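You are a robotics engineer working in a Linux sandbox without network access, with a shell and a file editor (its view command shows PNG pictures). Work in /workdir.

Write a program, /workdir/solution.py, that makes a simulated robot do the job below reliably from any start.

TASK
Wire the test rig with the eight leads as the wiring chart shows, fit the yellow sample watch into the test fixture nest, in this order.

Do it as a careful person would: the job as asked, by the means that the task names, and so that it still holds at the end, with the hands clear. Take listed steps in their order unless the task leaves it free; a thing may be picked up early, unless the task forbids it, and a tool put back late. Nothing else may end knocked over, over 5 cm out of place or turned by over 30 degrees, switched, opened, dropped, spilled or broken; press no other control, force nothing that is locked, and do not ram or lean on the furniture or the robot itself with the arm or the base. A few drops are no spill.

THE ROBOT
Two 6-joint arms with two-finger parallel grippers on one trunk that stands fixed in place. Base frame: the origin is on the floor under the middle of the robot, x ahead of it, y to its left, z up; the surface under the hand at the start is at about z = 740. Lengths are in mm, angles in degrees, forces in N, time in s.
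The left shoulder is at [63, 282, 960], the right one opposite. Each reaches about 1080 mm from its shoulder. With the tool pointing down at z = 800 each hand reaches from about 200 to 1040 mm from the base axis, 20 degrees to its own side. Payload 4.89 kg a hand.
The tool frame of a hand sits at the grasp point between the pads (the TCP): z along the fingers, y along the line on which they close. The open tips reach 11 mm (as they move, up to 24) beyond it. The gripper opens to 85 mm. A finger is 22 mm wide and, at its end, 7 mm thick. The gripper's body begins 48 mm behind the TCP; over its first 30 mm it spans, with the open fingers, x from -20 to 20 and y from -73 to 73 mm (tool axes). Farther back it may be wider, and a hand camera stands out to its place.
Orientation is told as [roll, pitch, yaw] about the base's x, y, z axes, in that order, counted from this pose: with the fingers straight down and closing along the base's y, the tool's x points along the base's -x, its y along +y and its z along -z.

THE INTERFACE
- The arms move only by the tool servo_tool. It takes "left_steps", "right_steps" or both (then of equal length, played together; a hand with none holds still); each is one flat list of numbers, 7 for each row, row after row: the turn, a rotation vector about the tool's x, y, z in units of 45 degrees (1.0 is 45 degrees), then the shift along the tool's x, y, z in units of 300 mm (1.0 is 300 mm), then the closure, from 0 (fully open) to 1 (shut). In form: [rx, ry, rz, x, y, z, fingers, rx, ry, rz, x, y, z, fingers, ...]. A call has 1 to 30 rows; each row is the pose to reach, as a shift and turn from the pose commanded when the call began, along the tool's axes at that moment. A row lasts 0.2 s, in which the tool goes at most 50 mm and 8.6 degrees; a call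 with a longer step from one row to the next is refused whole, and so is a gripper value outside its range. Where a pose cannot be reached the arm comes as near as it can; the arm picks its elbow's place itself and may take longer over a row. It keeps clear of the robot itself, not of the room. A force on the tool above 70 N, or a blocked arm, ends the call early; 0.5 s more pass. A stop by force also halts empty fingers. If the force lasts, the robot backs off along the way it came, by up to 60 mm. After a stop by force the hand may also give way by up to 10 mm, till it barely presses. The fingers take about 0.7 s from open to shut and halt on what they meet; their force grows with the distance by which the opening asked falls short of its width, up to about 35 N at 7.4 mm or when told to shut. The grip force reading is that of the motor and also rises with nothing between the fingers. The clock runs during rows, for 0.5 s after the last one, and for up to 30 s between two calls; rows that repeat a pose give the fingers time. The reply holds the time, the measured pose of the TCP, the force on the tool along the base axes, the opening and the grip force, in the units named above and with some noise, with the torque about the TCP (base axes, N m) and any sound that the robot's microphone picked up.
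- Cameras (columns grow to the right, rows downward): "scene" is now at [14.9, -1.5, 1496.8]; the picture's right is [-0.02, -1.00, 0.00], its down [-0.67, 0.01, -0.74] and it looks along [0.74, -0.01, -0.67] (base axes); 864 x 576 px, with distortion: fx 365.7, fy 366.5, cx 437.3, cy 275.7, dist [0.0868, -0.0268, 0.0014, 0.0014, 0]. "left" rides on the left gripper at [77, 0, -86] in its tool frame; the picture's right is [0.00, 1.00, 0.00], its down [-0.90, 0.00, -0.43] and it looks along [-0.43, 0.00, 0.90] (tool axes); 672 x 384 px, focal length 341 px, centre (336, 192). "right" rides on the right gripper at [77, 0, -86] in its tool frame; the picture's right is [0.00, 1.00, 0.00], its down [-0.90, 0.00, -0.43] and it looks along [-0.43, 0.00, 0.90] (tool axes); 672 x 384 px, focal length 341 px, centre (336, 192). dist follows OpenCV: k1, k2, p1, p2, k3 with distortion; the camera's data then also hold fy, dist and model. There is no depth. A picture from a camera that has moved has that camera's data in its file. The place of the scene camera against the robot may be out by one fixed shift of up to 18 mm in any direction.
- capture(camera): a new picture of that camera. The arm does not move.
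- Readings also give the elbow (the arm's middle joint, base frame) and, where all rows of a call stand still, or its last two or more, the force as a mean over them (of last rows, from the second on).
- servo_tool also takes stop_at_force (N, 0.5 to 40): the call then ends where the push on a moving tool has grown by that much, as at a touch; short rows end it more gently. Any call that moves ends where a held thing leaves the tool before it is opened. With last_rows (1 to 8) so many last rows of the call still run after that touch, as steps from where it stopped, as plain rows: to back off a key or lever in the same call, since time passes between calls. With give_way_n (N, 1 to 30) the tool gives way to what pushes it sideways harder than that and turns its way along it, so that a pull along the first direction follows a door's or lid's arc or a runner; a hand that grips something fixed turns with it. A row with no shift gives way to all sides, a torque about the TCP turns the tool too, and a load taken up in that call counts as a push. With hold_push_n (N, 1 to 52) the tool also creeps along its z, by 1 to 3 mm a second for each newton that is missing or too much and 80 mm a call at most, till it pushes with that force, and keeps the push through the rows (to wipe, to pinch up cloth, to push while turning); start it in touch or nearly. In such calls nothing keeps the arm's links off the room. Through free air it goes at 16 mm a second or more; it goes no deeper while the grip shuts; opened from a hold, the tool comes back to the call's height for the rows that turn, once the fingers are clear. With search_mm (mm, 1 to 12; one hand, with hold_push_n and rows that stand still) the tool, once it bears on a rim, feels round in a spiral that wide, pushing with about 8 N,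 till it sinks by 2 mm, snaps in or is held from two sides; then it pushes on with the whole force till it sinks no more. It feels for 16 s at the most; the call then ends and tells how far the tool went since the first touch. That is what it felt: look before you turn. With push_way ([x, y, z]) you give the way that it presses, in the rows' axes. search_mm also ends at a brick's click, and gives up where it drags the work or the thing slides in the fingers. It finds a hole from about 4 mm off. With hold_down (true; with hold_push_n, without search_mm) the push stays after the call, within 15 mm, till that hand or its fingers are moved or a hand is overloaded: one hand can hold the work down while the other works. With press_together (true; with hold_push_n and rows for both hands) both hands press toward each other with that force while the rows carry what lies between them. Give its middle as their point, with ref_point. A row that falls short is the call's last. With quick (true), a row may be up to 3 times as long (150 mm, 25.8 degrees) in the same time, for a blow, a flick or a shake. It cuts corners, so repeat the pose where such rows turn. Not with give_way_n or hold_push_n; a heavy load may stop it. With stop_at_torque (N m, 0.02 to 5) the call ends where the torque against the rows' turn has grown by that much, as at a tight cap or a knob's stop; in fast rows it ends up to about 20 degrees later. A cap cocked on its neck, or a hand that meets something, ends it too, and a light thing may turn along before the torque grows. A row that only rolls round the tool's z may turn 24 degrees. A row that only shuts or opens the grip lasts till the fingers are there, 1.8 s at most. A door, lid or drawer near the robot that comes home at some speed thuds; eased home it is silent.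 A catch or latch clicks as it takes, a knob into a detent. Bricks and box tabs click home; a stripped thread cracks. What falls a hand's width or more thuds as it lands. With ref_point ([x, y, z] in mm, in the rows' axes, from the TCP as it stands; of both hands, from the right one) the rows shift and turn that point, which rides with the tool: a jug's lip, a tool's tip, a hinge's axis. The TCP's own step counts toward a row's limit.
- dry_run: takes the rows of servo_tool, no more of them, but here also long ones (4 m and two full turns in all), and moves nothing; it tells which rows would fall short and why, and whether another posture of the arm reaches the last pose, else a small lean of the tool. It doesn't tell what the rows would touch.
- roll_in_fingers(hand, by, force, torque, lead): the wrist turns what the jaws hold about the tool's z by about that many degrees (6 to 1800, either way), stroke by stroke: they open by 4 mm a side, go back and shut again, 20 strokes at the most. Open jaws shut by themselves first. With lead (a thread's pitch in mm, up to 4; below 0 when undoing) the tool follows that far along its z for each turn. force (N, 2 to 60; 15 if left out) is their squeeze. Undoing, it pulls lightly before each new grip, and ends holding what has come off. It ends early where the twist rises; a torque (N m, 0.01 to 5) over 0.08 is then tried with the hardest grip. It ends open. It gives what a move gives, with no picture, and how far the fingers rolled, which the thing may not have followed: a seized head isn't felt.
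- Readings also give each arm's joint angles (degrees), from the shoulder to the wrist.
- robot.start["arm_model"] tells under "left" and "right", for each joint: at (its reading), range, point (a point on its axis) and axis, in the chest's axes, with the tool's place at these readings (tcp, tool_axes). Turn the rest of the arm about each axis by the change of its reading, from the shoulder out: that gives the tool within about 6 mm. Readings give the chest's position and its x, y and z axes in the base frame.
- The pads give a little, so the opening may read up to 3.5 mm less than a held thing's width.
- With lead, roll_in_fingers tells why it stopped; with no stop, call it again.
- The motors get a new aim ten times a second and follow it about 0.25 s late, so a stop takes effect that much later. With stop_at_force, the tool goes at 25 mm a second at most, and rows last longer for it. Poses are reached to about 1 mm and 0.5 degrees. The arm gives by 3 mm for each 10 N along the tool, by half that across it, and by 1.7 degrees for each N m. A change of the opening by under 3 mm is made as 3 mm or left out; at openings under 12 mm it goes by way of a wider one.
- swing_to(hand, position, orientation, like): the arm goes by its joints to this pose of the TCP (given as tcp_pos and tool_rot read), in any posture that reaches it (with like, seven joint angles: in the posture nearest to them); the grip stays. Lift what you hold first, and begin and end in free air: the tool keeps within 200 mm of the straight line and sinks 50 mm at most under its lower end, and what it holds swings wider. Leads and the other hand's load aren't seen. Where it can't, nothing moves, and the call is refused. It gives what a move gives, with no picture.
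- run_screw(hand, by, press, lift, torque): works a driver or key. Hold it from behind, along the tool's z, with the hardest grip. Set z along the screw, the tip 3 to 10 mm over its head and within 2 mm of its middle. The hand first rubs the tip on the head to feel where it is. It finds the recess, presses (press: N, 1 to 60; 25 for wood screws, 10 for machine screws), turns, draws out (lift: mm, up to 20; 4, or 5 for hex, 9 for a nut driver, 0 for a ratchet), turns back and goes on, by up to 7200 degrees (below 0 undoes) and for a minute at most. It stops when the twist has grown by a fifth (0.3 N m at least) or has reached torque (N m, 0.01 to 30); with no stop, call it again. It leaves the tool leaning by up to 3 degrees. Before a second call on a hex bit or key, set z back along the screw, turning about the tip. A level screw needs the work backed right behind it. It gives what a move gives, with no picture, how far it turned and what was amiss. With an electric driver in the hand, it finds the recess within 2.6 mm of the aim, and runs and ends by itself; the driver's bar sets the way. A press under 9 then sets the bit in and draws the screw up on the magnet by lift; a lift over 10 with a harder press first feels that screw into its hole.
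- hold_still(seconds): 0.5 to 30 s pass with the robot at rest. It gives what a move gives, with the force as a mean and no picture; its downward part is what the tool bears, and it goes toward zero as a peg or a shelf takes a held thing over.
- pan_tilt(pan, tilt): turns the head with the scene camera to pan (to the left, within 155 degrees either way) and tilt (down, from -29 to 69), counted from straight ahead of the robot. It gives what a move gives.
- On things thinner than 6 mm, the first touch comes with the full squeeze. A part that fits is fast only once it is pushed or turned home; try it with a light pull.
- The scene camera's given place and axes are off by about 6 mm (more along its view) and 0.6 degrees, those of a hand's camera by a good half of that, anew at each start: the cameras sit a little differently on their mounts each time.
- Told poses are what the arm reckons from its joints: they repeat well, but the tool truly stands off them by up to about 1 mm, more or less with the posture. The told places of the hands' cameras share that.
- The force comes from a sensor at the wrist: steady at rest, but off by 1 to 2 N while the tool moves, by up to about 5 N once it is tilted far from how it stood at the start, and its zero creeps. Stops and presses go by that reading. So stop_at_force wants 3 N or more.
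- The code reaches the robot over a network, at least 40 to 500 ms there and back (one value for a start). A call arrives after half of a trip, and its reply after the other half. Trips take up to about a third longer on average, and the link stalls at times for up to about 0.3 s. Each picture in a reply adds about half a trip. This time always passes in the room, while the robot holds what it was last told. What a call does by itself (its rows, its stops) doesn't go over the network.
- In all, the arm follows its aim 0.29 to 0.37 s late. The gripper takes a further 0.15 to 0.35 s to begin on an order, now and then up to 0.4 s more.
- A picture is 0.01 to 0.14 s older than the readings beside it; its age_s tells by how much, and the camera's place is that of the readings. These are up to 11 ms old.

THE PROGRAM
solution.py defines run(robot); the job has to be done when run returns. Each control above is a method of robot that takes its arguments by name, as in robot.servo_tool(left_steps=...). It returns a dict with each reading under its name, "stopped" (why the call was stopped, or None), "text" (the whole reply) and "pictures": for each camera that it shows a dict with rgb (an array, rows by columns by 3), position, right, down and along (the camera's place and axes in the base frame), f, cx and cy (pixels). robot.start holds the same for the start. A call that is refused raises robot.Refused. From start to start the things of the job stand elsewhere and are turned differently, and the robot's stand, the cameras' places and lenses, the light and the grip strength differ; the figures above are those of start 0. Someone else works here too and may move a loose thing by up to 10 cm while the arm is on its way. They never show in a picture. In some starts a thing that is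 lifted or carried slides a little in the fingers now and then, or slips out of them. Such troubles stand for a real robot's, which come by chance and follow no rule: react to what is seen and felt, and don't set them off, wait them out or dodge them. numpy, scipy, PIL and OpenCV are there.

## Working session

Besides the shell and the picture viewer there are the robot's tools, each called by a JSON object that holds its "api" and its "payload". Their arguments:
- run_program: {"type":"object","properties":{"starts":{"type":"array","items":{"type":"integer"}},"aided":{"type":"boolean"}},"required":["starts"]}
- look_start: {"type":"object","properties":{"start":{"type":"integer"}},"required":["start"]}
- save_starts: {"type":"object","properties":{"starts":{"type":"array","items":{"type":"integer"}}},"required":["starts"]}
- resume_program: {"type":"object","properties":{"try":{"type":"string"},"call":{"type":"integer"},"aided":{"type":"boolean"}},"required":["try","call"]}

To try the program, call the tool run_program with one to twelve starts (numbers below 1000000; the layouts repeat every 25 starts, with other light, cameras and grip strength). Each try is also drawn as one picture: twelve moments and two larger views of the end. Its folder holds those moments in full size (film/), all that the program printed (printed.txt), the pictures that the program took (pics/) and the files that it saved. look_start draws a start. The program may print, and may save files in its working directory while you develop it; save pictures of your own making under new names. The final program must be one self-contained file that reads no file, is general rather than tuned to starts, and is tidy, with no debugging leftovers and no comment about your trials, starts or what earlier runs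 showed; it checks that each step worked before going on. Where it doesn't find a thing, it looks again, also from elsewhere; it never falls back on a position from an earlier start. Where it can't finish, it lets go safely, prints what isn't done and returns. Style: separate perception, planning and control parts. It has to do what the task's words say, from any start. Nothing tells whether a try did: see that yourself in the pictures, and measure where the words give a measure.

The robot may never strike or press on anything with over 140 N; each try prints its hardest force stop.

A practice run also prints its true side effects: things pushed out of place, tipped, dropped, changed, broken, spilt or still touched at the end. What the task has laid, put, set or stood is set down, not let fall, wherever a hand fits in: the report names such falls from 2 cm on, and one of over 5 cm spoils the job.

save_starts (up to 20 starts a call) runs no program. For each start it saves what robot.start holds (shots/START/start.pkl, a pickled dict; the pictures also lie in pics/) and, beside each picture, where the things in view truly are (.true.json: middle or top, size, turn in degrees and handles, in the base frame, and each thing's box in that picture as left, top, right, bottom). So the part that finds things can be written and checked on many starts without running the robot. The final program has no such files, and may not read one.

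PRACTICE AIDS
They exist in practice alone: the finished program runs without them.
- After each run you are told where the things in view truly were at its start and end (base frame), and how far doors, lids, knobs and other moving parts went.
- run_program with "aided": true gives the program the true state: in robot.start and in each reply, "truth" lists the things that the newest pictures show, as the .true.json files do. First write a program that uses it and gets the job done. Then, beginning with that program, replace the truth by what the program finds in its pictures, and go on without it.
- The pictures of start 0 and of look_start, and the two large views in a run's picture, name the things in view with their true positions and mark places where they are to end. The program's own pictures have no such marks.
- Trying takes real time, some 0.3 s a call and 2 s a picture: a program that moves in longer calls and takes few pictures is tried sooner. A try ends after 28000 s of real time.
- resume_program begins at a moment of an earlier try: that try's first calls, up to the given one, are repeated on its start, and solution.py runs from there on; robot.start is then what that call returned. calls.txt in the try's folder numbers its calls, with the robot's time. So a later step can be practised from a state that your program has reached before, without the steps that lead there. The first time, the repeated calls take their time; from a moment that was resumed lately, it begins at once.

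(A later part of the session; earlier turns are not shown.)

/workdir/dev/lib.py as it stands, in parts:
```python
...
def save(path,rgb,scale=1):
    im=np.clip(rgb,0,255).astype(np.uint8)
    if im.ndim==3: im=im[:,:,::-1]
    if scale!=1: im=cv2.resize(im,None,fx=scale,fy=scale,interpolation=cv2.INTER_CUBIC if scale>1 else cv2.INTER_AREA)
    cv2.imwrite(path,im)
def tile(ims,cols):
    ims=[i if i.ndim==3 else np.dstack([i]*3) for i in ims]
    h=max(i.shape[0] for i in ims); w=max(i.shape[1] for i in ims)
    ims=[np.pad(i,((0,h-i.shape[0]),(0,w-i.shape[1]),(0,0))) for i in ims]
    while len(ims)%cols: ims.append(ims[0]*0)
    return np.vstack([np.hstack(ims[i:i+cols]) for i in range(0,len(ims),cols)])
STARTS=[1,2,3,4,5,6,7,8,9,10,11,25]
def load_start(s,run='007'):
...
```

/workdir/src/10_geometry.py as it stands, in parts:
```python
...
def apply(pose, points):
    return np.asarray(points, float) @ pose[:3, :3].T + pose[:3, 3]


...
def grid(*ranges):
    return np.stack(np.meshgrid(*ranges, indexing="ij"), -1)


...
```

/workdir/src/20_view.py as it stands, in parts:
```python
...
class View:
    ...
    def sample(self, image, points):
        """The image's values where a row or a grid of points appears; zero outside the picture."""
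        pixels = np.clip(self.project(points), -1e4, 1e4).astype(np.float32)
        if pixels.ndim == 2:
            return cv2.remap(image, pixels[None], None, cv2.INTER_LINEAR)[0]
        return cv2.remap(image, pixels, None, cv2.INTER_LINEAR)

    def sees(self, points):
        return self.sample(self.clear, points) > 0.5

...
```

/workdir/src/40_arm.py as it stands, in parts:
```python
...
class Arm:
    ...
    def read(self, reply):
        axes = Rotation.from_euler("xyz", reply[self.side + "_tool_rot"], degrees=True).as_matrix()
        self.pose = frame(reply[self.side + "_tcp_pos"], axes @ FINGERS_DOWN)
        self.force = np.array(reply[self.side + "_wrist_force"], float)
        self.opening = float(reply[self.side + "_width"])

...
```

View /workdir/tmp/m.png

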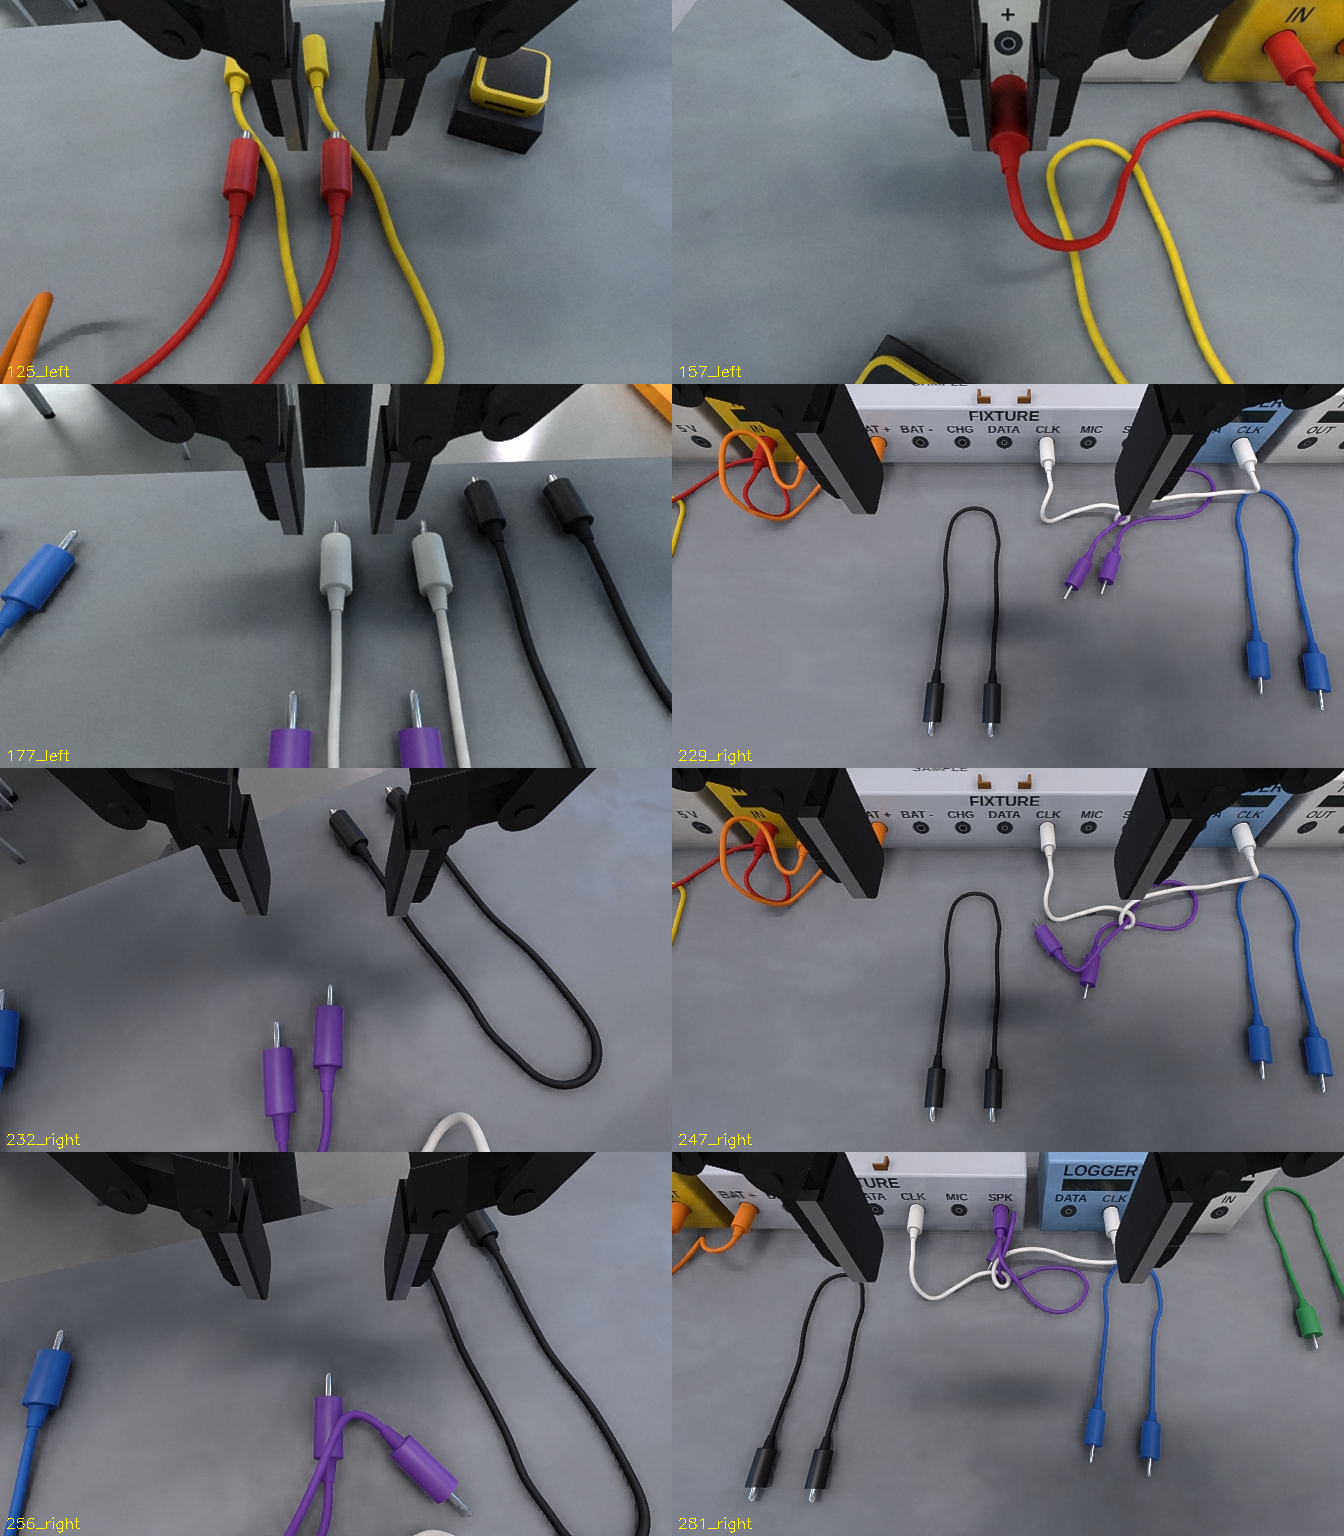

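```bash
cd /workdir && cat dev/lib.py dev/t7.py dev/build.sh
```

```text
import sys, json, glob, os, pickle, time
import numpy as np, cv2
np.set_printoptions(suppress=True, precision=2, linewidth=200)
exec(''.join(open(f).read() for f in sorted(glob.glob('/workdir/src/[0-9]*.py'))))
CAM_IN_TOOL=frame(CAMERA_PLACE,np.column_stack([[0,1,0],[-0.9028,0,-0.4301],[-0.4301,0,0.9028]]))
def load_view(path,mount=np.eye(4),opening=85):
    path=path.replace('.png','')
    d=json.load(open(path+'.json')); d['rgb']=cv2.imread(path+'.png')[:,:,::-1]
    told=frame(d['position'],np.column_stack([d['right'],d['down'],d['along']]))
    v=View(d,mount,told@inverse(CAM_IN_TOOL),opening); v.path=path; return v
def save(path,rgb,scale=1):
    im=np.clip(rgb,0,255).astype(np.uint8)
    if im.ndim==3: im=im[:,:,::-1]
    if scale!=1: im=cv2.resize(im,None,fx=scale,fy=scale,interpolation=cv2.INTER_CUBIC if scale>1 else cv2.INTER_AREA)
    cv2.imwrite(path,im)
def tile(ims,cols):
    ims=[i if i.ndim==3 else np.dstack([i]*3) for i in ims]
    h=max(i.shape[0] for i in ims); w=max(i.shape[1] for i in ims)
    ims=[np.pad(i,((0,h-i.shape[0]),(0,w-i.shape[1]),(0,0))) for i in ims]
    while len(ims)%cols: ims.append(ims[0]*0)
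    return np.vstack([np.hstack(ims[i:i+cols]) for i in range(0,len(ims),cols)])
STARTS=[1,2,3,4,5,6,7,8,9,10,11,25]
def load_start(s,run='007'):
    d=f'/workdir/runs/{run}_start{s}'
    log=pickle.load(open(glob.glob(d+'/**/log.pkl',recursive=True)[0],'rb'))
    out={'truth':log['truth']}
    for side in ('left','right'):
        rig,mount=log[side]
        fs=sorted(glob.glob(f'{d}/pics/*_{side}.png'))
        V=[load_view(f,mount) for f in fs]
        out[side]=dict(rig=rig,mount=mount,start=V[0],cal=V[1:8],over=V[8:11],close=V[11:])
    return out
def true_plugs(D):
    out=[]
    for t in D['truth']:
        c=t['name'].split()[0]; h=t['yaw']-90
        out.append(Plug(c,frame(np.array(t['centre'])-(2 if PIN[c]>10 else 0)*(turn(Z,h)@X),turn(Z,h)),1))
    return out
exec(open('/workdir/dev/lib.py').read())
S=pickle.load(open('/workdir/shots/0/start.pkl','rb'))
for s in (1,3,11):
    D=load_start(s); b=Bench(); rooms={}
    for side in ('right','left'):
        rig=D[side]['rig']; rooms[side]=Room(Reach(S['arm_model'][side],np.array(S['chest position'])),rig,b)
        P=[Colours(v,rig) for v in D[side]['over']]
        if side=='left': b.watch=find_watch(P[2],rig,WATCH_TOPS)
        b.update(P,rig)
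    print(s,len(b.loose),b.hidden,b.gaps)
    if b.watch is not None: pl=plan_watch(rooms['left'],b.watch); print(pl and (pl[0][:3,2],pl[2][:3,3]))
    act='left'; t0=time.time()
    while True:
        c=next_plug(b,rooms,act,Counter())
        if c is None: break
        act,p,so=c; g=plan_grasp(rooms[act],p,so); b.forget(p); b.gaps[so]=0
        print(' ',act[0],p.colour,p.place[:2].round(),round(p.heading),so,g.twist,g.lean,g.along,g.direct,end=';')
    print(round(time.time()-t0))
#!/bin/bash
# usage: build.sh [extra files]  -> solution.py
cd /workdir; cat src/[0-9]*.py "$@" > solution.py; python3 -m py_compile solution.py && rm -rf __pycache__
```

```bash
cd /workdir && cat > dev/t8.py <<'E'
exec(open('/workdir/dev/lib.py').read())
ims=[]
for s in STARTS:
    D=load_start(s)
    best=None
    out=None
    for side in ('left','right'):
        rig=D[side]['rig']
        cells=apply(rig,grid(np.arange(10,-285,-1/1.25),np.arange(560,-500,-1/1.25),[3-30.])[:,:,0])
        for v in D[side]['over']:
            d=np.where(v.sees(cells),np.linalg.norm(cells-v.eye,axis=-1),1e9)
            im=v.sample(v.rgb,cells)
            if out is None: out,best=im,d
            else:
                m=d<best; out[m]=im[m]; best=np.minimum(best,d)
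    out=np.ascontiguousarray(out)
    cv2.putText(out,str(s),(5,30),0,1,(255,255,0),2)
    ims.append(out)
save('/workdir/tmp/m.png',tile(ims[:4],1))
save('/workdir/tmp/m2.png',tile(ims[4:8],1))
save('/workdir/tmp/m3.png',tile(ims[8:],1))
E
python3 dev/t8.py
```

```text
(no output)
```

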